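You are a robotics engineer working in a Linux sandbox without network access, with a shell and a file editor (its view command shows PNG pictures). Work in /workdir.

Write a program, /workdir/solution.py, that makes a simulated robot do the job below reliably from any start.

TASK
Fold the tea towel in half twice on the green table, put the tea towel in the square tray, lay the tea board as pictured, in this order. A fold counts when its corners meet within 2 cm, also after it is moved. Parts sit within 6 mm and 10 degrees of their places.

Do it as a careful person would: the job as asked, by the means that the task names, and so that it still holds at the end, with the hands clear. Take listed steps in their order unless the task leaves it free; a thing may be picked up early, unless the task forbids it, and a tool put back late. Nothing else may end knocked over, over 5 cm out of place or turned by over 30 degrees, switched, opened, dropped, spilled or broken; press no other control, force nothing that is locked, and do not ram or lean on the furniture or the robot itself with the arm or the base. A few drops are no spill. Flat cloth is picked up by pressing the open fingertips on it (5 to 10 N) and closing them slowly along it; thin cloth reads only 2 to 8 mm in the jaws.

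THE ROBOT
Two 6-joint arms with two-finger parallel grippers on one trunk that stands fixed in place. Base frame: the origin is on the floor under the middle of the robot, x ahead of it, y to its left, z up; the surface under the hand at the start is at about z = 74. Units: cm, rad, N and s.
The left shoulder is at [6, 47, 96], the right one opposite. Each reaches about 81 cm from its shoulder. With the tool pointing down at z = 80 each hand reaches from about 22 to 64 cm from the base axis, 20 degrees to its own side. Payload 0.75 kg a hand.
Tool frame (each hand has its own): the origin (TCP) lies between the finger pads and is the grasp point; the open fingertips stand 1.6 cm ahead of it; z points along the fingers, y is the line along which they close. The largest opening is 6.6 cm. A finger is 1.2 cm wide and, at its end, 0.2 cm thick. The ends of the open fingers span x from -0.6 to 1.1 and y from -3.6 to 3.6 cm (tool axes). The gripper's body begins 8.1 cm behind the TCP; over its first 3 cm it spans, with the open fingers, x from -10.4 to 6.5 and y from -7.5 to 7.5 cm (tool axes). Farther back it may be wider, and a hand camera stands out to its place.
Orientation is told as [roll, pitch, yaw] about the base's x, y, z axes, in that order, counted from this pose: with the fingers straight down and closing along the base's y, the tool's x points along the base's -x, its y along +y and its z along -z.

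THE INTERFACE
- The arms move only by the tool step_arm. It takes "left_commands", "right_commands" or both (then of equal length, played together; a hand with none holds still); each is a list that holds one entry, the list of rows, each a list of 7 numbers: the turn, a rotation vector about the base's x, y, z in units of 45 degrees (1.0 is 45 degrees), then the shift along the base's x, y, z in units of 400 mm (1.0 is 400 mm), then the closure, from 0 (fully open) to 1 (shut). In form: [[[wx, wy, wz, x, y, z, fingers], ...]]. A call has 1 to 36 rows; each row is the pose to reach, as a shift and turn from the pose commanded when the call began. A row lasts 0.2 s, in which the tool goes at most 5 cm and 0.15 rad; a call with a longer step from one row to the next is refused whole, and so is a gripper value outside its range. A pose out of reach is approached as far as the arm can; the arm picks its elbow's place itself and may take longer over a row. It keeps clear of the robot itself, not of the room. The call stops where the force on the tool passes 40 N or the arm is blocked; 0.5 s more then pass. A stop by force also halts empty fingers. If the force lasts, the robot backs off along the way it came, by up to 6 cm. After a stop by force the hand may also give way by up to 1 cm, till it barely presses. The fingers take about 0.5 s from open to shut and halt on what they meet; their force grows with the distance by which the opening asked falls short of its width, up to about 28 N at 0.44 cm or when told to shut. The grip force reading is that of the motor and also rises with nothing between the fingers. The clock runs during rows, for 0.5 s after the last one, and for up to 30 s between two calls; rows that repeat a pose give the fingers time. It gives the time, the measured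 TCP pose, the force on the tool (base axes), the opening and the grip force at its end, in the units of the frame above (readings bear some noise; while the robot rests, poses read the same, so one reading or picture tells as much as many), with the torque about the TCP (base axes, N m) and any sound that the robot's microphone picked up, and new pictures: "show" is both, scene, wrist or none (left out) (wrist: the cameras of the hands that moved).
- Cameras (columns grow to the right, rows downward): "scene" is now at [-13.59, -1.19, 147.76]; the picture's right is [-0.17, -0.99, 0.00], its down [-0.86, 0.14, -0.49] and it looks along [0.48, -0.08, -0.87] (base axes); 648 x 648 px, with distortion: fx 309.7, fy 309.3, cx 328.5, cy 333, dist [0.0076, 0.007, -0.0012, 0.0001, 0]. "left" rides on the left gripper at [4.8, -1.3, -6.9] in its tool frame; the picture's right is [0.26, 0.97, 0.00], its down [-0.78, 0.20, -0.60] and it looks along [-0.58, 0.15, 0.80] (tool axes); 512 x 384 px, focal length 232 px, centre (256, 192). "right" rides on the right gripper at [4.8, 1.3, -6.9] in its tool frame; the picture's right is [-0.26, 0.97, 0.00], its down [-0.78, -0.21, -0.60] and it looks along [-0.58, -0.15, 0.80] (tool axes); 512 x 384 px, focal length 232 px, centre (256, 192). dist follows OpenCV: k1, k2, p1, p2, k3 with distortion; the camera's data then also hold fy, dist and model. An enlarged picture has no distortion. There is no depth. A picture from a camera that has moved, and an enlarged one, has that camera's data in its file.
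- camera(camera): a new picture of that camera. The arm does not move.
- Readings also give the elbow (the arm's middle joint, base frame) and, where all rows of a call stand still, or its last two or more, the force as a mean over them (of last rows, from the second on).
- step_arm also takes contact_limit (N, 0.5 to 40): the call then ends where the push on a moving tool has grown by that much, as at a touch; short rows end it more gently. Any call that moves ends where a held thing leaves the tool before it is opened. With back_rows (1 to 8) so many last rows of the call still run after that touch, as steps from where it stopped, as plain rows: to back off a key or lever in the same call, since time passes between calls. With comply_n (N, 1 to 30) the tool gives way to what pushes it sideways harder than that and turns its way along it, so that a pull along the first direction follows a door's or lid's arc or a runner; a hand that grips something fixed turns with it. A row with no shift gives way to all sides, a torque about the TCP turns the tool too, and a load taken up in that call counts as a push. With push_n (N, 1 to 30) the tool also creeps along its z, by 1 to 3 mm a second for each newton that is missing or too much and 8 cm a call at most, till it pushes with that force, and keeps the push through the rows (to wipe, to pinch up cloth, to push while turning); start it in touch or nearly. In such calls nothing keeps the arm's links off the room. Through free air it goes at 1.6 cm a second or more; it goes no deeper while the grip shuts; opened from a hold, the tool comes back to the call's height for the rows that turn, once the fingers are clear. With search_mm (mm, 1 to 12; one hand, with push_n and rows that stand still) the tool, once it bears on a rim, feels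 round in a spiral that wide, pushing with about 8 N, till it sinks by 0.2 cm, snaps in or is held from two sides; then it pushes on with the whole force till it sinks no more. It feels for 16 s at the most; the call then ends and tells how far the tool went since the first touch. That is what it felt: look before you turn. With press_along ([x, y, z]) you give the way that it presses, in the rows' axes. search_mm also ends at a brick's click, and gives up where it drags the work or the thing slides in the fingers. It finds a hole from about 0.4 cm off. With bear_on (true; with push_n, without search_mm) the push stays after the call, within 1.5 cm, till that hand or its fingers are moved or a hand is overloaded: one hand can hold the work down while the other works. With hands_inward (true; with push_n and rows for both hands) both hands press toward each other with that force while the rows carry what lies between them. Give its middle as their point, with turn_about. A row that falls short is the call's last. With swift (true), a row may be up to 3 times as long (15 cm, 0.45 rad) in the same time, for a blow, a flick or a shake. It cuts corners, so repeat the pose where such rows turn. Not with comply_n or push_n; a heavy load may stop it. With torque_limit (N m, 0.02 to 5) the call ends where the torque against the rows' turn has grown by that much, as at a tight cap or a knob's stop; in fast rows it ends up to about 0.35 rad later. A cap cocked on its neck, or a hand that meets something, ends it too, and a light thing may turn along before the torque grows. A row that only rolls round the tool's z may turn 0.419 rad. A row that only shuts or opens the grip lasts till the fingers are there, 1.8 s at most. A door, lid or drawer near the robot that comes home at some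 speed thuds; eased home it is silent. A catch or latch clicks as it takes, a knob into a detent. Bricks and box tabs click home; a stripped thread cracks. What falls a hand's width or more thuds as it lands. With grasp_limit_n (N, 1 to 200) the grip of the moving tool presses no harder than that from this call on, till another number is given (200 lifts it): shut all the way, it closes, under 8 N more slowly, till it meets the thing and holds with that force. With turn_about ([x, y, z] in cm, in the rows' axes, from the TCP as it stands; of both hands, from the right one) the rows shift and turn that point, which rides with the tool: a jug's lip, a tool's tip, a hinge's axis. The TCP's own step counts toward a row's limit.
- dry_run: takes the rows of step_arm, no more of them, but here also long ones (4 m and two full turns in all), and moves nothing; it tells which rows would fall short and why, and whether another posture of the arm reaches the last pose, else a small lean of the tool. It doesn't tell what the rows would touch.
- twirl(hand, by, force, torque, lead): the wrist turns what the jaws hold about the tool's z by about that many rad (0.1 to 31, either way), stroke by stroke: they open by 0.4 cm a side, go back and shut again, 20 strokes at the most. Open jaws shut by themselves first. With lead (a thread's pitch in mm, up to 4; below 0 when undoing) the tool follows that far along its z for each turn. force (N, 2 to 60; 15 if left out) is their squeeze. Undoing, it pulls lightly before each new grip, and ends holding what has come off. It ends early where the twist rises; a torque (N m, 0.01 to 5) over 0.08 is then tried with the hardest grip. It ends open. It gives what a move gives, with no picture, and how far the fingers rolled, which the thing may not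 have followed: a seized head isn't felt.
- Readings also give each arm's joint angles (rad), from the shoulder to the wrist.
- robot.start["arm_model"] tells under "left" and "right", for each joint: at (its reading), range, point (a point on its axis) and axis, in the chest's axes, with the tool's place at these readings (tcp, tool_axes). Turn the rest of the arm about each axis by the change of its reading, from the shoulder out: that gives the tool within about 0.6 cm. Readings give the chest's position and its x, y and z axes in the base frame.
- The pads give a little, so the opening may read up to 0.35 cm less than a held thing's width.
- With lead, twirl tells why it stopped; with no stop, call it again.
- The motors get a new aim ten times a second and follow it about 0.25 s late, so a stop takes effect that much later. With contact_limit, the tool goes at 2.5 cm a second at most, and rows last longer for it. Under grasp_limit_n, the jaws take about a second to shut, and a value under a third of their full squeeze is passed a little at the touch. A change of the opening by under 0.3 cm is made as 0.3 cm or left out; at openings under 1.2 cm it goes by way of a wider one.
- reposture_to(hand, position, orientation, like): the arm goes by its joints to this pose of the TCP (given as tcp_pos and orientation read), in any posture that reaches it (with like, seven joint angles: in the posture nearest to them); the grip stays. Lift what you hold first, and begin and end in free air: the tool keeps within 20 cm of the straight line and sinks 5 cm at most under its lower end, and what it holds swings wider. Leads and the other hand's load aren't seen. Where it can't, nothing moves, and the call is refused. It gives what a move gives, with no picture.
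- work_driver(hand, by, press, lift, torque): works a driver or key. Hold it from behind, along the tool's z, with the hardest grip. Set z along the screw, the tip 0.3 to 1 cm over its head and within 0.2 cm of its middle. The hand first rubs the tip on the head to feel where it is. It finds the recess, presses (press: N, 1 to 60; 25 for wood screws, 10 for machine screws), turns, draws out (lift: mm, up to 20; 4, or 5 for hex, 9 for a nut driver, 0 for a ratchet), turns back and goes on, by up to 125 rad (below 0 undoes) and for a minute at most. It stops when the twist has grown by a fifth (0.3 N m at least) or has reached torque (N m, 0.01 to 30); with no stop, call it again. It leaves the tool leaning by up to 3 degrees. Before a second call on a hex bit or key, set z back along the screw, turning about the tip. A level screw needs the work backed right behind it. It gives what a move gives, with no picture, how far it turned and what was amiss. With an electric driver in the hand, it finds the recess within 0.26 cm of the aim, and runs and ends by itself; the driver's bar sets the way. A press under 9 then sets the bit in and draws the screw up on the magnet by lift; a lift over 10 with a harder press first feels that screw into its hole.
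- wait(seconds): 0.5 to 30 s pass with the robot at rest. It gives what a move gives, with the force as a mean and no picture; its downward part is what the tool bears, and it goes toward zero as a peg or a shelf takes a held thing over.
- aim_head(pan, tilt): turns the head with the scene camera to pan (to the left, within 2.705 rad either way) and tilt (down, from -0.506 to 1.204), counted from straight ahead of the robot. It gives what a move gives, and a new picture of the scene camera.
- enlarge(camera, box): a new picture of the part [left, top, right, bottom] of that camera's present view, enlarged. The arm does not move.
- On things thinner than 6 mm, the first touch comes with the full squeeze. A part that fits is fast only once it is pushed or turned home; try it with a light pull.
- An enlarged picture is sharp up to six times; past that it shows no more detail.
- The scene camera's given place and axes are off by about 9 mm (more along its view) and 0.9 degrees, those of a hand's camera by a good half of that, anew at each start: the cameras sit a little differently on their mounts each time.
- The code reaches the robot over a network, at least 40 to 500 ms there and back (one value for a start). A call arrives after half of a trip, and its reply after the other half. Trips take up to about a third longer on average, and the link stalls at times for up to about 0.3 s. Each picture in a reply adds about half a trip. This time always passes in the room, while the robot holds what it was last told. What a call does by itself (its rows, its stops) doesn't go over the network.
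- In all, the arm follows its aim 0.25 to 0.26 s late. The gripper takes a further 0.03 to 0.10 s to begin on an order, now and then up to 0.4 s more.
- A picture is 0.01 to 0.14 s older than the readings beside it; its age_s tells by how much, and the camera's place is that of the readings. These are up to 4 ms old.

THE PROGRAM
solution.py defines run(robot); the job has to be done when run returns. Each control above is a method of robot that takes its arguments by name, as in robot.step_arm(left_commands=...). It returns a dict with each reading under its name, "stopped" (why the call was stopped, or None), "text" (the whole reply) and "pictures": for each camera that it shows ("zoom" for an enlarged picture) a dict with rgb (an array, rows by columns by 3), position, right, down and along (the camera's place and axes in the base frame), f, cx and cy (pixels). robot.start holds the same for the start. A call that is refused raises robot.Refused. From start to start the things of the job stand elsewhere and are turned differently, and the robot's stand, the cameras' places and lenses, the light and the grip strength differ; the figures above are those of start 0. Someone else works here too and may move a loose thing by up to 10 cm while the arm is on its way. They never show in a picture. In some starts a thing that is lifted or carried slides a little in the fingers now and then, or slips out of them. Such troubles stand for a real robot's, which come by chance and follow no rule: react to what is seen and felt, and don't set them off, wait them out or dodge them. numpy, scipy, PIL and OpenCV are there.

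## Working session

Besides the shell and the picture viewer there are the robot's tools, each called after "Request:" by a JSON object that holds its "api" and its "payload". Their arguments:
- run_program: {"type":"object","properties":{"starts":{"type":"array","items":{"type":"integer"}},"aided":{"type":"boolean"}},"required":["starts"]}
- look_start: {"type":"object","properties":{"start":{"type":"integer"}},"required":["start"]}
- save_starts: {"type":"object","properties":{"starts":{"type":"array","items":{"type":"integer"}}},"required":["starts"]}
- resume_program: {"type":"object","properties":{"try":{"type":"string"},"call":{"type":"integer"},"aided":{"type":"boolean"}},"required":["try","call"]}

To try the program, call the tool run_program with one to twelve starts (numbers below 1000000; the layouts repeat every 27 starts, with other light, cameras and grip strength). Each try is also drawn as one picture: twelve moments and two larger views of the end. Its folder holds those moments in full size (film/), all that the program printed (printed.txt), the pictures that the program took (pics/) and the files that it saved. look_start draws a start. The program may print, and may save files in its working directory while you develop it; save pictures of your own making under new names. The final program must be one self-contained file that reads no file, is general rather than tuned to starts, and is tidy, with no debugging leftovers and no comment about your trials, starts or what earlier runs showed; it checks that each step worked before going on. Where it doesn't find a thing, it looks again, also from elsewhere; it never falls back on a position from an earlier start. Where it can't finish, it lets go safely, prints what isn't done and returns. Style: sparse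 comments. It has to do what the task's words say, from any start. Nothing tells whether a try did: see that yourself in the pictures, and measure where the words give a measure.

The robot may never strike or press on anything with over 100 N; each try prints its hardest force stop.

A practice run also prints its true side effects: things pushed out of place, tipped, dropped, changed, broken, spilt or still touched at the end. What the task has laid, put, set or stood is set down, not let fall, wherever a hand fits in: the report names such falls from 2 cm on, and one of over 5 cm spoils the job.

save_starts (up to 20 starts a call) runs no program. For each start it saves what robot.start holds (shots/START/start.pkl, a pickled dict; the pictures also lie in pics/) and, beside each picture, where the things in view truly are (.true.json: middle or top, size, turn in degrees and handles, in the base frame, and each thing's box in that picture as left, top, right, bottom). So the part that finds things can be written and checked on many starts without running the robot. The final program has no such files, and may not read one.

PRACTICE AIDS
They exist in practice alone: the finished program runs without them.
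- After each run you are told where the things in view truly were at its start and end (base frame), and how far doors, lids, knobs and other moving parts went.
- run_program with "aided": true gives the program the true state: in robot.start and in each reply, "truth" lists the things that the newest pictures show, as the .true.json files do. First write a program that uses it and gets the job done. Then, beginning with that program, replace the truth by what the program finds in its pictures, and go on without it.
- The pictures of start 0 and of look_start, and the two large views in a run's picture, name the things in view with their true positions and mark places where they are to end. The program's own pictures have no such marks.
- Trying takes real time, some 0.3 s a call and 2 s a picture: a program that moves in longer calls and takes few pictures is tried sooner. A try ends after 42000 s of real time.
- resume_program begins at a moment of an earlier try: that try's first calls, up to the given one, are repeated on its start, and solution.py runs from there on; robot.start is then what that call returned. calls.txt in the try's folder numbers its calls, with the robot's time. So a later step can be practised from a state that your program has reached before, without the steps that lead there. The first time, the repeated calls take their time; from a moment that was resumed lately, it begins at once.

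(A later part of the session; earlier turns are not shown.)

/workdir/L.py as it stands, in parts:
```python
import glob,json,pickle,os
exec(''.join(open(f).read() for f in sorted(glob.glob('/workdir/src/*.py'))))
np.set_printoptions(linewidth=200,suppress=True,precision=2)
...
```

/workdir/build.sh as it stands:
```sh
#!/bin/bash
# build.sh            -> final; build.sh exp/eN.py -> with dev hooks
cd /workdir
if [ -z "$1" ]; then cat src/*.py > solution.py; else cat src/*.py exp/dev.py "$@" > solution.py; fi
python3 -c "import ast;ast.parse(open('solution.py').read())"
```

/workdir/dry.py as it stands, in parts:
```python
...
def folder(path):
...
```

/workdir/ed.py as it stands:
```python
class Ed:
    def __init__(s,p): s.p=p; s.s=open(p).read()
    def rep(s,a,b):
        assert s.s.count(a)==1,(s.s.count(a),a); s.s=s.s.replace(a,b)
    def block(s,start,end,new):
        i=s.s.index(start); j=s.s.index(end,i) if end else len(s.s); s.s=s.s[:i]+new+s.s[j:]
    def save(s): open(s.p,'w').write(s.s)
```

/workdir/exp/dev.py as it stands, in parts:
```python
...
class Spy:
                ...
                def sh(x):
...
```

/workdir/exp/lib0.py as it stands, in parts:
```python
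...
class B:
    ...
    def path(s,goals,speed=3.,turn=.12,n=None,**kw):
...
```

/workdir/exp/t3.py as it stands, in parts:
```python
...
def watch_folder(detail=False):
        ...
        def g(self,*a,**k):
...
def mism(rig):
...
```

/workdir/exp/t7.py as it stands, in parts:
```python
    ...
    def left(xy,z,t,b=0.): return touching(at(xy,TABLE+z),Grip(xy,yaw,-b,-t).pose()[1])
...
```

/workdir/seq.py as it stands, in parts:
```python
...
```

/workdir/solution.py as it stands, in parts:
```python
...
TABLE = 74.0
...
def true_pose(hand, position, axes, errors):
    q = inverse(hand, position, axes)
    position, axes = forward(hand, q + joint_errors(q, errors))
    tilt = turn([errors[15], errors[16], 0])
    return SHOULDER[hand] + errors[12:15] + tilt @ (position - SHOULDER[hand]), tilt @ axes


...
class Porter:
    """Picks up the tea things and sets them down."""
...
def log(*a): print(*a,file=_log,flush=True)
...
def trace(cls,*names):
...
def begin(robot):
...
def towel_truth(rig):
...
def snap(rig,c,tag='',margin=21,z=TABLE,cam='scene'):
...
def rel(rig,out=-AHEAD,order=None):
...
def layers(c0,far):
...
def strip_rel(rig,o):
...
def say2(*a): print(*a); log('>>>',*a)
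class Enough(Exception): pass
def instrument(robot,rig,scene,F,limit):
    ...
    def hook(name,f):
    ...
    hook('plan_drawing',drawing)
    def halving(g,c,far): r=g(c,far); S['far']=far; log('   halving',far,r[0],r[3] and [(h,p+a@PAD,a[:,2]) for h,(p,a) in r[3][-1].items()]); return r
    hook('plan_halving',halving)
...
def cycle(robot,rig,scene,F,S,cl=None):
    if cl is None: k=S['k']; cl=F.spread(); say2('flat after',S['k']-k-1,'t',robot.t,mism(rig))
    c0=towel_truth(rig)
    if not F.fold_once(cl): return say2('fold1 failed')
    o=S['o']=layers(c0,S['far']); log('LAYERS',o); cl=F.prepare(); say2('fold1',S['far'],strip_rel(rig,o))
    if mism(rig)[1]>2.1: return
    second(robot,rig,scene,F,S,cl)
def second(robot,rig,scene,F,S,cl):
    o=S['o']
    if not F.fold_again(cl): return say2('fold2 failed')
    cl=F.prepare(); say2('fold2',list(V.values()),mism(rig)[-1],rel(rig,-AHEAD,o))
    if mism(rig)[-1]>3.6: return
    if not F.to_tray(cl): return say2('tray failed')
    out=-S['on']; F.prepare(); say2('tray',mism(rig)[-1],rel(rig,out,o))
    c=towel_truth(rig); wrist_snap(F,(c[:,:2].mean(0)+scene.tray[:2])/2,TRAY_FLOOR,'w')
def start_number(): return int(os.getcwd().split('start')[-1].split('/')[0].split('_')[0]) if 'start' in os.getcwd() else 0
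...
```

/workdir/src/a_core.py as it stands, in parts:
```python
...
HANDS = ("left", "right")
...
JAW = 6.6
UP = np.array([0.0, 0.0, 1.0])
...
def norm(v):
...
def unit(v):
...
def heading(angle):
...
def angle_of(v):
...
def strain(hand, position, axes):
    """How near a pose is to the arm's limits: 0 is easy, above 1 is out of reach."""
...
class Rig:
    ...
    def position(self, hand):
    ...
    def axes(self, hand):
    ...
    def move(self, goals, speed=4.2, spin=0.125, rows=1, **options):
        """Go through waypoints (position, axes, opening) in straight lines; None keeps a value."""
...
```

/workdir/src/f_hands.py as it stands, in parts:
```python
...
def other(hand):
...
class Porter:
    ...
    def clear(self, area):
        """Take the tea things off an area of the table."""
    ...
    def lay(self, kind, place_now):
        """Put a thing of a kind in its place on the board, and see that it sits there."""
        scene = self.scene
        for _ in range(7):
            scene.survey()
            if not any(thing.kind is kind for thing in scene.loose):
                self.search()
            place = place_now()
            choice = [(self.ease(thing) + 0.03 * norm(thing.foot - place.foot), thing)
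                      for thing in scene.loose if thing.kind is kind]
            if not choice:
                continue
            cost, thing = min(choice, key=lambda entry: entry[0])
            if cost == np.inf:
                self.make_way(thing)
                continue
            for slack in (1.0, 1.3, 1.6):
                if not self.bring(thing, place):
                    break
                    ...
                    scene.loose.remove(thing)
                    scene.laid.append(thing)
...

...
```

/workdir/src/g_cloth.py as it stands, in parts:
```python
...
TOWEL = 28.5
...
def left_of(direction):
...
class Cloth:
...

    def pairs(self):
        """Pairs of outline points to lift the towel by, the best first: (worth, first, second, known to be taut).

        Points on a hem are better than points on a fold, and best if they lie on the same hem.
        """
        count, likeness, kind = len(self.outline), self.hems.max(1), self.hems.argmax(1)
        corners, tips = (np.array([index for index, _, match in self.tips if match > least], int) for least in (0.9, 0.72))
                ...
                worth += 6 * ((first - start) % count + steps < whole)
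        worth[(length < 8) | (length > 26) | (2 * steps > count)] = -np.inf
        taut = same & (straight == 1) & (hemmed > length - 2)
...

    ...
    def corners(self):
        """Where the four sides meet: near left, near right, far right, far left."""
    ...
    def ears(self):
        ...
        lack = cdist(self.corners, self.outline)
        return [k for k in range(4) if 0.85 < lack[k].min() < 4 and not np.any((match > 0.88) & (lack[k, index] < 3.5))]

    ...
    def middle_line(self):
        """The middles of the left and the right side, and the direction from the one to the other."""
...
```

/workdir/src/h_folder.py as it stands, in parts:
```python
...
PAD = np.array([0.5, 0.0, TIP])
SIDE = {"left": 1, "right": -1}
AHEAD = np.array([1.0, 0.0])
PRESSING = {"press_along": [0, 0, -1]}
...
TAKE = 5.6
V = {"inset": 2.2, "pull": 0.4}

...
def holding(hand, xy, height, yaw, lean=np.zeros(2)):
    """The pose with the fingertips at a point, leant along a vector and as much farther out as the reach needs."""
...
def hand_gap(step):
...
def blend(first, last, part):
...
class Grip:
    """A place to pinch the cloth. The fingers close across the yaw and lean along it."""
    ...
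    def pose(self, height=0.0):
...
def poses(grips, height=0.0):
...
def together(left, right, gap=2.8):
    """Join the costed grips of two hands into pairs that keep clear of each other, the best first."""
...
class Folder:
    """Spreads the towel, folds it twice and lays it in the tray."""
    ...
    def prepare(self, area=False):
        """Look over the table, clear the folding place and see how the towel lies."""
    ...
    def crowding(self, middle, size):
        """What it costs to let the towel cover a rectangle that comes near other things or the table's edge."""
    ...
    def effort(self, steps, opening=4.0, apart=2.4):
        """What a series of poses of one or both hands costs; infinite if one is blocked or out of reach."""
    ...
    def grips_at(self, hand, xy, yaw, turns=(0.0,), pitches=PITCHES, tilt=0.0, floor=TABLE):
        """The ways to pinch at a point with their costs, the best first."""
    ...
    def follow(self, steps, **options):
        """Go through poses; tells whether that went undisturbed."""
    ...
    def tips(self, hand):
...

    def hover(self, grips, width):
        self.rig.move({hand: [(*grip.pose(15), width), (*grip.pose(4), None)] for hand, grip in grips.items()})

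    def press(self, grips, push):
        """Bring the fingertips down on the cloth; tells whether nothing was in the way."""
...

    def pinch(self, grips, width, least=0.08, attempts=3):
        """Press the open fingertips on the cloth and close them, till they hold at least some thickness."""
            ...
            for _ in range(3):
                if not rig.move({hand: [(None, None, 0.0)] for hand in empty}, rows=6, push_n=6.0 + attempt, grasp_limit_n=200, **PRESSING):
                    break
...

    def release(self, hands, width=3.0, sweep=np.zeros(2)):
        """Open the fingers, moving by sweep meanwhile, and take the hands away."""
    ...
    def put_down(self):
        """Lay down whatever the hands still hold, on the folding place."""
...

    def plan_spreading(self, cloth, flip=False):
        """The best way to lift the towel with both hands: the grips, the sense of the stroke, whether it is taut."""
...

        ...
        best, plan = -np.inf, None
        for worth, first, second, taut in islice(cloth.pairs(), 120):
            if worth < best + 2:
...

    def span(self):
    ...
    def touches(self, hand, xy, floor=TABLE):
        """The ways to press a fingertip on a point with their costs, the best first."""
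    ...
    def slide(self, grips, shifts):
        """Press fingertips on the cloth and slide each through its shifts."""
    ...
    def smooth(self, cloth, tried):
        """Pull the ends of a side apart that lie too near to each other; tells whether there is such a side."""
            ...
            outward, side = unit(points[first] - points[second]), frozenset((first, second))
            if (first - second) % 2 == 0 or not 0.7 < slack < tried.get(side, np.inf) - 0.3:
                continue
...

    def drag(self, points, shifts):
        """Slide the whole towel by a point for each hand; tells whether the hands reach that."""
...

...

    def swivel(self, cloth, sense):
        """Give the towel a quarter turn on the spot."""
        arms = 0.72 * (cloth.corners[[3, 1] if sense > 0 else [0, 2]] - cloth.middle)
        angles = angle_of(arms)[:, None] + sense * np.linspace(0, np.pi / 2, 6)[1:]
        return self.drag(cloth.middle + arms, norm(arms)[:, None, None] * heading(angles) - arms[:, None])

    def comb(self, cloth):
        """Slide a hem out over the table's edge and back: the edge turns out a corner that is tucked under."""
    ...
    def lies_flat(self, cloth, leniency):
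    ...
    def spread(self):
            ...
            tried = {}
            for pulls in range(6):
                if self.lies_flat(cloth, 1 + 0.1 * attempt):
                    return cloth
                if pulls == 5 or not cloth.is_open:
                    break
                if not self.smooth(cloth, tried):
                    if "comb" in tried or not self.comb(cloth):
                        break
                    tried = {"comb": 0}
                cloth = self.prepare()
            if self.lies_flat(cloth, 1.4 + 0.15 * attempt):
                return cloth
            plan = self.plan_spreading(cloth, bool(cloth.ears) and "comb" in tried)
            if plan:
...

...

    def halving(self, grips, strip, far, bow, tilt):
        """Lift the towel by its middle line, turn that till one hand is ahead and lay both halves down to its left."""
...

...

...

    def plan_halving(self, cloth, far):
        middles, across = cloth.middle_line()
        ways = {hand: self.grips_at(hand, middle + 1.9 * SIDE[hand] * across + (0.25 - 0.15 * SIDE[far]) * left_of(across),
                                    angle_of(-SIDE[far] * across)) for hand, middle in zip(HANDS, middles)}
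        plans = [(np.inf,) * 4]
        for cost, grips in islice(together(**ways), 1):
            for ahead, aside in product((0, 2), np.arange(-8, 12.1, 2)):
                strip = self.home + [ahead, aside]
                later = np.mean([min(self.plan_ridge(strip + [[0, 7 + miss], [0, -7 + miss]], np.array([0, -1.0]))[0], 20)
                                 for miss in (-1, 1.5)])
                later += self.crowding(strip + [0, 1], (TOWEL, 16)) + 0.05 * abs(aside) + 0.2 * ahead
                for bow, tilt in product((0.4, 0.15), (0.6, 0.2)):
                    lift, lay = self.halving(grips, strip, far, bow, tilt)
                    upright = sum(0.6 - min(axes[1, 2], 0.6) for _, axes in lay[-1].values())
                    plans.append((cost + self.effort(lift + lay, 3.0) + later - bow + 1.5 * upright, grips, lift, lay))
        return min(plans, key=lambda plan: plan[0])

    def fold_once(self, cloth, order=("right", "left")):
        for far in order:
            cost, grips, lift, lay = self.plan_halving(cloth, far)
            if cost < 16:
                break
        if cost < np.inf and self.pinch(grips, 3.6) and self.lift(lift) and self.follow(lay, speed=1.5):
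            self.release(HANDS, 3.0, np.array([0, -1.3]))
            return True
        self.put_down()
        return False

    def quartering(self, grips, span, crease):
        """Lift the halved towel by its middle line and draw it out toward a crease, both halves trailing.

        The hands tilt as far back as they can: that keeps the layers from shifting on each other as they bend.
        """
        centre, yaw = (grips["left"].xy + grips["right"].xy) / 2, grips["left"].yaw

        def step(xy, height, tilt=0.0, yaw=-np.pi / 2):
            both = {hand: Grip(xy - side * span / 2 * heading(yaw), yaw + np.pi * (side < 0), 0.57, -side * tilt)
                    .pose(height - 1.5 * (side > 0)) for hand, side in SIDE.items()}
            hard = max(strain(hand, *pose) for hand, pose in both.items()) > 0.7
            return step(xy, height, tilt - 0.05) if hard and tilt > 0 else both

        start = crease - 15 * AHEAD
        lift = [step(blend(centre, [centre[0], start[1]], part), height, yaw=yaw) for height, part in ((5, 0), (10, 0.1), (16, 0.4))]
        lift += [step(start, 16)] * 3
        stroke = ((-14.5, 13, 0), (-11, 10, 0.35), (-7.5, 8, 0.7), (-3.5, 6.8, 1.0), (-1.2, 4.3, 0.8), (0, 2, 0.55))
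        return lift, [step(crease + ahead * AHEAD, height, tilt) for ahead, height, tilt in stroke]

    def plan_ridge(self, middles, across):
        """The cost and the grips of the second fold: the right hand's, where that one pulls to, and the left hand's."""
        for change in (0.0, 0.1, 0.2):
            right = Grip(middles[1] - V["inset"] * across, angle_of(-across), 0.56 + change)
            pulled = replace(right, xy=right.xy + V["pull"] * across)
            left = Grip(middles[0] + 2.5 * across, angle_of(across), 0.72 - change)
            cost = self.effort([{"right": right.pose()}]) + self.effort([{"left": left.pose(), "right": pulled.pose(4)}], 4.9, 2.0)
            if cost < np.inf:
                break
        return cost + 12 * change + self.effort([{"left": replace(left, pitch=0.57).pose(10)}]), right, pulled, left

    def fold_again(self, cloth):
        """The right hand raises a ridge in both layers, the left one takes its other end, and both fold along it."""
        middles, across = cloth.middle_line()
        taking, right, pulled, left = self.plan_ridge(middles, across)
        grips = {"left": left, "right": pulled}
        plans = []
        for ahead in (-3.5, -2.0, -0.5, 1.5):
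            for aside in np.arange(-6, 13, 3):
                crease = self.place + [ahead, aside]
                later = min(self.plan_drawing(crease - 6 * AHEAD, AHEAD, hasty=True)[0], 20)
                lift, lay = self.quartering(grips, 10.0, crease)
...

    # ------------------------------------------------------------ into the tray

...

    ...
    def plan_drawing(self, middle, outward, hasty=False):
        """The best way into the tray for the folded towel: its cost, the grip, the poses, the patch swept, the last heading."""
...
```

```bash
cd /workdir && cp src/h_folder.py data/h_folder_069.py && cat > /tmp/e.py <<'EOF'
import sys; sys.path.insert(0,'/workdir')
from ed import Ed
e=Ed('/workdir/src/h_folder.py')
e.rep('V = {"inset": 2.2, "pull": 0.4}','V = {"mode": 0}')
e.rep('''    def hover(self, grips, width):
        self.rig.move({hand: [(*grip.pose(15), width), (*grip.pose(4), None)] for hand, grip in grips.items()})
''','''    def hover(self, grips, width):
        near = all(norm(self.rig.position(hand) - grip.pose()[0]) < 8 for hand, grip in grips.items())
        self.rig.move({hand: [(*grip.pose(height), width) for height in (15, 4)[near:]] for hand, grip in grips.items()})
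''')
e.rep('''    def pinch(self, grips, width, least=0.08, attempts=3):''','''    def gather(self, grips):
        """Press the wide open fingertips on the cloth and close them a little, which bunches up all its layers."""
        rig = self.rig
        self.hover(grips, JAW)
        if not self.press(grips, 6.0):
            return False
        rig.move({hand: [(None, None, 4.2)] for hand in grips}, rows=5, push_n=6.0, **PRESSING)
        return self.follow([{hand: (rig.position(hand) + 2.5 * UP, rig.axes(hand)) for hand in grips}], rows=2)

    def pinch(self, grips, width, least=0.08, attempts=3):''')
e.rep('''rows=6, push_n=6.0 + attempt, grasp_limit_n=200''','''rows=int(2 + 1.2 * width), push_n=6.0 + attempt, grasp_limit_n=200''')
e.block('    def halving(self','    def plan_halving','''    def halving(self, grips, span, strip, far, bow, tilt):
        """Lift the towel by its middle line, turn that till one hand is ahead and lay both halves down to its left."""
        near = other(far)
        centre, chord = (grips[near].xy + grips[far].xy) / 2, grips[far].xy - grips[near].xy

        def step(xy, height, part, back=0.0):
            yaw = blend(angle_of(chord), 0.0, part)
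            return {hand: holding(hand, xy + SIDE[hand] * SIDE[far] * span / 2 * heading(yaw), height, yaw,
                                  blend(grips[hand].lean, bow * (hand == near) * heading(yaw), part) + [0, back])
                    for hand in HANDS}

        start = strip + [0, 14.5]
        lift = [step(centre, height, 0) for height in (3, 10, 16.5)]
        lift += [step(blend(centre, start, part), 16.5, part) for part in (*np.linspace(0.1, 1, 10), 1, 1)]
        stroke = ((13, 14.5, 0), (3.5, 10.2, 0.2), (-1, 6.4, 0.6), (-5, 3, 1), (-6.1, 1.0, 1))
        return lift, [step(strip + [0, y], height, 1, share * tilt) for y, height, share in stroke]

''')
e.block('    def plan_halving','    def quartering','''    def plan_halving(self, cloth, far):
        middles, across = cloth.middle_line()
        ways = {hand: self.grips_at(hand, middle + 1.9 * SIDE[hand] * across + (0.25 - 0.15 * SIDE[far]) * left_of(across),
                                    angle_of(-SIDE[far] * across)) for hand, middle in zip(HANDS, middles)}
        plans = [(np.inf,) * 3]
        for cost, grips in islice(together(**ways), 1):
            for ahead, aside in product((0, 2), np.arange(-8, 12.1, 2)):
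                strip = self.home + [ahead, aside]
                later = np.mean([min(self.plan_ridge(strip + [[0, 7 + miss], [0, -7 + miss]], np.array([0, -1.0]))[0], 20)
                                 for miss in (-1, 1.5)])
                later += self.crowding(strip + [0, 3], (TOWEL, 20)) + 0.05 * abs(aside) + 0.2 * ahead
                for bow, tilt in product((0.4, 0.15), (0.6, 0.2)):
                    lift, lay = self.halving(grips, TOWEL - 3.5, strip, far, bow, tilt)
                    upright = sum(0.6 - min(axes[1, 2], 0.6) for _, axes in lay[-1].values())
                    plans.append((cost + self.effort(lift + lay, 3.0) + later - bow + 1.5 * upright, grips, (strip, far, bow, tilt)))
        return min(plans, key=lambda plan: plan[0])

    def fold_once(self, cloth, order=("right", "left")):
        for far in order:
            cost, grips, way = self.plan_halving(cloth, far)
            if cost < 16:
                break
        if cost < np.inf and self.pinch(grips, 3.6):
            lift, lay = self.halving(grips, self.span() + 0.6, *way)
            if self.lift(lift) and self.follow(lay, speed=1.8):
                self.release(HANDS, 3.0, np.array([0, -1.3]))
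                return True
        self.put_down()
        return False

''')
e.block('    def quartering','    # ------------------------------------------------------------ into the tray','''    def quartering(self, grips, span, crease):
        """Lift the halved towel by its middle line and draw it out toward a crease, both halves trailing.

        The hands tilt as far back as they can: that keeps the layers from shifting on each other as they bend.
        """
        centre, yaw = (grips["left"].xy + grips["right"].xy) / 2, grips["left"].yaw

        def step(xy, height, tilt=0.0, yaw=-np.pi / 2):
            both = {hand: Grip(xy - side * span / 2 * heading(yaw), yaw + np.pi * (side < 0), 0.63, -side * tilt)
                    .pose(height) for hand, side in SIDE.items()}
            hard = max(strain(hand, *pose) for hand, pose in both.items()) > 0.7
            return step(xy, height, tilt - 0.05) if hard and tilt > 0 else both

        start = crease - 20 * AHEAD
        lift = [step(blend(centre, [centre[0], start[1]], part), height, yaw=yaw) for height, part in ((4, 0), (9, 0.1), (15, 0.4))]
        lift += [step(start, 15)] * 3
        stroke = ((-18.5, 12, 0), (-11.5, 9.2, 0.3), (-7.5, 7.3, 0.7), (-3.5, 5.3, 1.0), (-1.2, 2.8, 0.8), (0, 0.7, 0.55))
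        return lift, [step(crease + ahead * AHEAD, height, tilt) for ahead, height, tilt in stroke]

    def plan_ridge(self, middles, across):
        """The cost and the grips of the second fold."""
        plans = []
        for change, more in product((0.0, 0.1, -0.1, 0.2, -0.2), (0.0, 0.05)):
            grips = {"left": Grip(middles[0] + 2.5 * across - 0.15 * AHEAD, angle_of(across), 0.63 + more - change),
                     "right": Grip(middles[1] - 1.9 * across - 0.45 * AHEAD, angle_of(-across), 0.63 + more + change)}
            plans.append((self.effort([poses(grips)], JAW, 1.5) + 6 * abs(change) + 6 * more, grips))
            if plans[-1][0] < 3:
                break
        return min(plans, key=lambda plan: plan[0])

    def fold_again(self, cloth):
        """Raise a ridge in both layers, take it at both ends and fold along it."""
        middles, across = cloth.middle_line()
        taking, grips = self.plan_ridge(middles, across)
        plans = []
        for ahead in (-3.5, -2.0, -0.5, 1.5):
            for aside in np.arange(-6, 13, 3):
                crease = self.place + [ahead, aside]
                later = min(self.plan_drawing(crease - 6 * AHEAD, AHEAD, hasty=True)[0], 20)
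                lift, lay = self.quartering(grips, 10.0, crease)
                later += self.crowding(crease - 7 * AHEAD, (16, 15)) + 0.1 * abs(ahead + 0.5)
                plans.append((self.effort(lift + lay, 1.0, 1.0) + later, crease))
        cost, crease = min(plans, key=lambda plan: plan[0])
        if taking + cost < np.inf and self.gather(grips) and self.take_ridge(grips):
            lift, lay = self.quartering(grips, (self.tips("right") - self.tips("left"))[:2] @ across + 0.7, crease)
            if self.lift(lift) and self.follow(lay, speed=1.8):
                self.fin = (self.tips("left") + self.tips("right"))[:2] / 2
                self.release(HANDS, 3.0, 1.3 * AHEAD)
                return True
        self.put_down()
        return False

    def take_ridge(self, grips):
        if V["mode"] == 0:
            return self.pinch(grips, 5.8, 0.2)
        right = grips["right"]
        return (self.pinch({"right": right}, 5.4, 0.2) and self.lift([{"right": right.pose(1)}, {"right": right.pose(2)}])
                and self.pinch({"left": grips["left"]}, 5.4, 0.2))

''')
# spreading cures
e.rep('def plan_spreading(self, cloth, flip=False):','def plan_spreading(self, cloth, flip=False, crosswise=0.0):')
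e.rep('islice(cloth.pairs(), 120)','islice(cloth.pairs(crosswise), 120)')
e.rep('''            if (first - second) % 2 == 0 or not 0.7 < slack < tried.get(side, np.inf) - 0.3:''','''            if (first - second) % 2 == 0 or not 0.7 + 0.8 * bool(cloth.ears) < slack < tried.get(side, np.inf) - 0.3:''')
e.rep('''    def drag(self, points, shifts):''','''    def rub(self, cloth, ear):
        """Roll out a corner that is turned over on top, while the other hand holds the towel down."""
        corner = cloth.corners[ear]
        outward, lack = unit(corner - cloth.middle), norm(cloth.outline - corner).min()
        shift = (2 * lack + 1) * outward
        plans = []
        for hand, turned in product(HANDS, (0.0, -0.3, 0.3)):
            start, pin = corner - (2 * lack - 0.3) * outward, corner - 25 * heading(angle_of(outward) + turned)
            ways = {hand: [(cost + self.effort([{hand: replace(grip, xy=start + shift).pose()}], 0.8), grip)
                           for cost, grip in self.touches(hand, start)[:12]], other(hand): self.touches(other(hand), pin)[:12]}
            plans += [(cost + 3 * abs(turned), hand, grips) for cost, grips in islice(together(**ways, gap=4.0), 1) if cost < np.inf]
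        for _, hand, grips in sorted(plans, key=lambda plan: plan[0])[:1]:
            self.slide(grips, {hand: shift, other(hand): np.zeros(2)})
        return bool(plans)

    def cure(self, cloth, tried):
        """Do something against the flaws of the open towel; tells whether anything was left to try."""
        if self.smooth(cloth, tried):
            return True
        for ear in cloth.ears:
            if ear not in tried and "comb" not in tried:
                tried[ear] = 0
                if self.rub(cloth, ear):
                    return True
        if "comb" in tried or not self.comb(cloth):
            return False
        tried.clear()
        tried["comb"] = 0
        return True

    def drag(self, points, shifts):''')
e.rep('''        arms = 0.72 * (cloth.corners[[3, 1] if sense > 0 else [0, 2]] - cloth.middle)
        angles = angle_of(arms)[:, None] + sense * np.linspace(0, np.pi / 2, 6)[1:]
        return self.drag(cloth.middle + arms, norm(arms)[:, None, None] * heading(angles) - arms[:, None])
''','''        for share in (0.72, 0.6, 0.5):
            arms = share * (cloth.corners[[3, 1] if sense > 0 else [0, 2]] - cloth.middle)
            angles = angle_of(arms)[:, None] + sense * np.linspace(0, np.pi / 2, 6)[1:]
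            if self.drag(cloth.middle + arms, norm(arms)[:, None, None] * heading(angles) - arms[:, None]):
                return True
        return False
''')
e.rep('''            for pulls in range(6):
                if self.lies_flat(cloth, 1 + 0.1 * attempt):
                    return cloth
                if pulls == 5 or not cloth.is_open:
                    break
                if not self.smooth(cloth, tried):
                    if "comb" in tried or not self.comb(cloth):
                        break
                    tried = {"comb": 0}
                cloth = self.prepare()
''','''            for _ in range(7):
                if self.lies_flat(cloth, 1 + 0.1 * attempt) or not cloth.is_open or not self.cure(cloth, tried):
                    break
                cloth = self.prepare()
''')
e.rep('self.plan_spreading(cloth, bool(cloth.ears) and "comb" in tried)','self.plan_spreading(cloth, bool(cloth.ears) and "comb" in tried, 8.0 * (attempt > 1))')
e.save()
e=Ed('/workdir/src/g_cloth.py')
e.rep('def pairs(self):','def pairs(self, crosswise=0.0):')
e.rep('''        Points on a hem are better than points on a fold, and best if they lie on the same hem.
''','''        Points on a hem are better than points on a fold, and best if they lie on the same hem.
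        Pairs that lie one ahead of the other are worth so much more as crosswise says.
''')
e.rep('''        worth[(length < 8)''','''        worth += crosswise * unit(chord)[:, 0] ** 2
        worth[(length < 8)''')
e.rep('0.85 < lack[k].min() < 4 and','0.85 < lack[k].min() < 6.5 and')
e.save()
EOF
python3 /tmp/e.py && ./build.sh && cat L.py | head -30 && for s in 2 11 17 21 3; do ls runs/069_start$s/st*.pkl | sed 's/.*\/st//; s/.pkl//' | tr '\n' ' '; echo; grep '>>>' runs/069_start$s/log.txt | cut -c1-100; done
```

```text
import glob,json,pickle,os
exec(''.join(open(f).read() for f in sorted(glob.glob('/workdir/src/*.py'))))
np.set_printoptions(linewidth=200,suppress=True,precision=2)
def load(f):
    p=json.load(open(f[:-4]+'.json')); p['rgb']=cv2.imread(f)[...,::-1].copy(); return View.of(p)
def save(f,rgb): cv2.imwrite(f,np.ascontiguousarray(rgb[...,::-1]))
def asview(d): return View(d['rgb'],d['f'],d['centre'],d['position'],d['axes'])
def rig_of(d):
    c=pickle.load(open(d+'/calib.pkl','rb')); r=Rig.__new__(Rig); r.errors=c['errors']; r.head_errors=c['head']; r.mount=c['mount']; r.green={k:load(d+f'/pics/000_{k}.png').table_colour() for k in ('scene','left','right')}; return r,c
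def snapview(f):
    d=pickle.load(open(f[:-4]+'.pkl','rb')); v=View(cv2.imread(f)[...,::-1].copy(),d['f'],d['centre'],d['position'],d['axes'],d['green']); v.corners=d['corners']; return v
def top(v,c,half=19,step=.04,z=TABLE+.1,marks=()):
    g=Grid(np.array(c[:2])-half,np.array(c[:2])+half-step/2,step); im=np.ascontiguousarray(g.rectify(v,v.rgb,z))
    for k,p in enumerate(marks):
        i,j=g.index(p); cv2.circle(im,(int(j),int(i)),4,(255,0,0),1)
    return np.ascontiguousarray(im[::-1,::-1])
091 104 126 149 171 193 216 234 252 270 290 315 
>>> trouble the towel could not be spread
109 122 146 166 179 192 210 237 250 263 276 289 307 327 340 353 366 379 
>>> enough
075 088 113 126 139 152 165 178 201 214 227 240 253 266 284 297 310 323 336 354 367 380 393 406 424 
>>> flat after 23 t 637.2 [26.6, 26.7, 27.1, 28.6, 36.3, 40.5]
>>> fold1 right near T-A [ 2.4 -1.3  2.7] far U-B [0.8 0.2 0.1] top 2.8
075 088 110 123 136 149 166 172 192 212 232 245 258 271 288 312 367 383 
>>> flat after 5 t 231.1 [27.8, 28.0, 28.1, 28.2, 39.3, 40.0]
>>> fold1 right near T-A [1.1 2.8 0. ] far U-B [1.6 2.2 0. ] top 3.2
>>> flat after 6 t 471.2 [27.9, 27.9, 27.9, 28.2, 39.4, 39.6]
>>> fold1 right near T-A [0.4 0.9 0.2] far U-B [0.  0.4 0.3] top 1.6
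>>> fold2 [2.2, 0.4] 3.6 T(-0.9,-1.3,z0.2) A(2.4,-0.5,z0.1) B(-0.6,0.8,z0.1) U(-0.8,1.1,z0.1) top 3.
>>> tray 4.5 T(-1.0,-1.5,z0.6) A(1.7,-0.5,z0.6) B(1.7,0.8,z0.6) U(-2.4,1.3,z0.6) top 4.5
092 105 130 143 156 169 182 200 224 240 249 268 289 308 329 342 355 368 381 394 
>>> flat after 6 t 272.1 [27.5, 27.6, 28.0, 28.6, 39.0, 40.0]
>>> fold1 right near T-A [0.7 0.9 0.3] far U-B [0.8 0.3 0. ] top 1.4
>>> fold2 [2.2, -0.4] 2.4 T(0.6,-0.4,z0.7) A(1.1,0.2,z0.5) B(-1.1,1.1,z0.1) U(-0.7,-0.9,z0.3) top 3.
>>> tray 2.3 T(-0.4,-0.3,z1.6) A(0.9,0.6,z1.6) B(0.3,0.4,z0.6) U(-0.8,-0.7,z0.8) top 3.5
>>> enough
```

```bash
cd /workdir && cat > d3.py <<'EOF'
from dry import *
def sl(o): return lambda g,sh:o.append(' '.join(f'{h[0]}{np.round(x.xy)}{np.round(np.atleast_2d(sh[h])[-1],1)}' for h,x in g.items()))
if 'f' in sys.argv[1]:
  for s,a,b in ((21,149,166),(21,271,288),(3,182,200)):
    t=time.time(); F,cl,v=folder(f'runs/069_start{s}/st{a:03d}.pkl'); c,g,way=F.plan_halving(cl,'right'); print(s,round(c,1),way,F.place,F.fold_once(cl),F.rig.worst,round(time.time()-t))
    F,cl,v=folder(f'runs/069_start{s}/st{b:03d}.pkl'); c,g=F.plan_ridge(*cl.middle_line()); print('   ',c,[x.pitch for x in g.values()],hand_gap(poses(g)),F.fold_again(cl),F.rig.worst,round(time.time()-t))
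if 's' in sys.argv[1]:
  for s,ks in ((2,(149,193,252)),(11,(166,192,250,340)),(17,(126,165,240))):
    for k in ks:
        t=time.time(); F,cl,v=folder(f'runs/069_start{s}/st{k:03d}.pkl'); o=[]; F.slide=sl(o); tried={}
        try:
            o+=['open' if cl.is_open else 'shut','ears',cl.ears]
            for i in range(4):
                if not cl.is_open or not F.cure(cl,tried): break
                o.append('|')
            for cw in (0,8):
                pl=F.plan_spreading(cl,False,cw); o+=['plan',pl and ([np.round(g.xy) for g in pl[0].values()],pl[1:])]
        except Trouble as e: o.append(e)
        print(s,k,*o,round(time.time()-t),flush=True)
EOF
(python3 d3.py f > /tmp/f.txt 2>&1 &) ; python3 d3.py s 2>&1 | sed 's/array//g'; cat /tmp/f.txt
```

```text
2 149 shut ears [] plan ([([34.,  5.]), ([35., -8.])], (-1, np.False_)) plan ([([53.,  5.]), ([34.,  6.])], (-1, np.False_)) 7
2 193 shut ears [] plan ([([38., 13.]), ([36.,  2.])], (-1, np.True_)) plan ([([38., 13.]), ([36.,  2.])], (-1, np.True_)) 3
2 252 shut ears [] plan ([([51.,  7.]), ([53., -4.])], (1, np.True_)) plan ([([51.,  7.]), ([53., -4.])], (1, np.True_)) 2
11 166 open ears [0, 2] l[56.  3.][0.4 3.9] r[ 54. -16.][-0.4 -3.9] | l[56.  3.][2.5 0. ] r[34.  3.][-2.5 -0. ] | l[36.  1.][-5.6  6.6] r[ 48. -13.][0. 0.] | l[38. -3.][0. 0.] r[ 53. -15.][ 5.7 -4.3] | plan ([([54.,  1.]), ([ 50., -17.])], (1, np.False_)) plan ([([54.,  1.]), ([ 50., -17.])], (1, np.False_)) 1
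11 192 shut ears [] plan ([([54., -0.]), ([ 53., -13.])], (1, np.True_)) plan ([([54., -0.]), ([ 53., -13.])], (1, np.True_)) 1
11 250 open ears [0, 1] l[53.  8.][3.4 0.5] r[33.  5.][-3.4 -0.5] | l[32.  6.][-2.5  2.9] r[ 47. -10.][0. 0.] | l[46. -2.][0. 0.] r[ 29. -17.][-3.2 -2.9] | l[36.  5.][-9.9 -0. ] r[ 35. -15.][-9.9 -0. ] l[51.  6.][1.7 0. ] r[ 53. -15.][1.7 0. ] | plan ([([51.,  5.]), ([ 52., -14.])], (1, np.True_)) plan ([([51.,  5.]), ([ 52., -14.])], (1, np.True_)) 1
11 340 open ears [0, 3] l[54.  5.][3.3 0. ] r[35.  4.][-3.3 -0. ] | l[34.  5.][-2.5  3.3] r[ 48. -12.][0. 0.] | l[55.  6.][2.5 2.7] r[ 40. -11.][0. 0.] | l[38.  4.][-11.7  -0. ] r[ 35. -16.][-11.7  -0. ] l[54.  3.][0.3 0. ] r[ 53. -17.][0.3 0. ] | plan ([([53.,  3.]), ([ 53., -17.])], (1, np.True_)) plan ([([ 33., -16.]), ([ 49., -17.])], (-1, np.True_)) 2
17 126 open ears [3] l[53.  2.][-0.1  2.9] r[ 54. -19.][ 0.1 -2.9] | l[54.  3.][3.1 2.4] r[ 36. -11.][0. 0.] | l[52.  1.][-18.3   2.1] r[ 31. -16.][19.2 -1.2] l[35.  4.][-9.1 -0. ] r[ 35. -16.][-9.1 -0. ] l[52. -0.][1. 0.] r[ 52. -17.][1. 0.] | l[53.  2.][-0.1  2.9] r[ 54. -19.][ 0.1 -2.9] | plan ([([32.,  4.]), ([ 31., -16.])], (-1, np.True_)) plan ([([ 33., -16.]), ([ 50., -17.])], (-1, np.True_)) 1
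17 165 open ears [3] l[52.  6.][-20.6  -1.5] r[ 33. -16.][19.9  0.7] l[35.  4.][-9.4 -0. ] r[ 36. -15.][-9.4 -0. ] l[50.  5.][1.7 0. ] r[ 53. -15.][1.7 0. ] | plan ([([32.,  5.]), ([ 33., -16.])], (-1, np.True_)) plan ([([32.,  5.]), ([ 33., -16.])], (-1, np.True_)) 1
17 240 open ears [3] l[53.  5.][-20.2  -1.1] r[ 34. -16.][19.8  0.8] l[36.  4.][-10.2  -0. ] r[ 37. -15.][-10.2  -0. ] l[50.  5.][1.1 0. ] r[ 54. -16.][1.1 0. ] | plan ([([33.,  5.]), ([ 33., -16.])], (-1, np.True_)) plan ([([ 34., -16.]), ([ 52., -16.])], (-1, np.True_)) 1
21 2.8 (array([41.7, -1.2]), 'right', 0.15, 0.6) [44.  -3.2] True 1.2219668423306513 2
    0.38641048327111904 [0.63, 0.63] 3.227179033457762 True 0.7976786267216522 3
21 2.7 (array([41.7, -1.2]), 'right', 0.15, 0.6) [44.  -3.2] True 1.2114677312764046 2
    0.189094413383881 [0.63, 0.63] 3.624637882920137 True 0.9610101319358624 3
3 2.6 (array([41.7, -2. ]), 'right', 0.15, 0.6) [44.  0.] True 1.2268436681375514 2
    0.1460966885779642 [0.63, 0.63] 3.7078066228440716 True 0.37905494253702704 3
```

```bash
cd /workdir && python3 - <<'EOF'
from ed import Ed
e=Ed('src/h_folder.py')
e.rep('8.0 * (attempt > 1))','8.0 * np.clip(attempt - 1, 0, 2))')
e.rep('replace(grip, xy=start + shift).pose()}], 0.8), grip)\n                           for cost, grip in self.touches(hand, start)[:12]]','replace(grip, xy=start + 0.7 * shift).pose()}], 0.8), grip)\n                           for cost, grip in self.touches(hand, start)[:25]]')
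e.save()
e=Ed('exp/e14.py')
e.rep("r[3] and [(h,p+a@PAD,a[:,2]) for h,(p,a) in r[3][-1].items()]","r[2]")
e.rep("    return S\n","""    def shot(tag,wrist=False):
        m=np.mean([F.tips(h) for h in HANDS],0); snap(rig,m[:2],tag,17,max(TABLE,m[2]-6)); log('      tips',[(h,F.tips(h)-[0,0,TABLE]) for h in HANDS])
        if 'o' in S: log('      ',strip_rel(rig,S['o']) if S['phase']==1 else rel(rig,-AHEAD,S['o']))
        if wrist: p=F.tips('left'); snap(rig,p[:2],tag+'L',9,p[2]-1.5,'left')
    def phase(n):
        def f(g,*a,**k):
            S['phase']=n
            if n==1: S['c0']=towel_truth(rig); S.pop('o',None)
            try: return g(*a,**k)
            finally: S['phase']=0
        return f
    S['phase']=0; hook('fold_once',phase(1)); hook('fold_again',phase(2))
    def after(tag,cond=lambda *a,**k:True):
        def f(g,*a,**k):
            r=g(*a,**k)
            if S['phase']==1 and 'far' in S: S['o']=layers(S['c0'],S['far'])
            if S['phase'] and cond(*a,**k): shot(tag,S['phase']==2)
            return r
        return f
    hook('gather',after('gath')); hook('take_ridge',after('took')); hook('lift',after('hang',lambda s:len(s)>3)); hook('follow',after('land',lambda s,**k:k.get('speed')==1.8))
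    return S
""")
e.rep("    if mism(rig)[1]>2.1: return\n","    if mism(rig)[1]>4.5: return\n")
e.rep("if mism(rig)[-1]>3.6: return","if mism(rig)[-1]>3: return")
e.save()
EOF
cat > exp/r15.py <<'EOF'
def run(robot):
    robot,rig,scene=begin(robot); watch_folder(); trace(Porter,'set_aside'); trace(Folder,'smooth','comb','swivel','retrieve','rub')
    F=Folder(rig,scene,Porter(rig,scene)); log('zone',F.place); S=instrument(robot,rig,scene,F,430)
    try:
        V['mode']=int(start_number() in (1,5,7,8,17,12))
        cycle(robot,rig,scene,F,S)
    except Enough: say2('enough')
    except Trouble as e: say2('trouble',e)
    except Exception: log(traceback.format_exc()); print('crash')
EOF
./build.sh exp/t3.py exp/e14.py exp/r15.py && python3 -c "
import solution"
```

```text
(no output)
```

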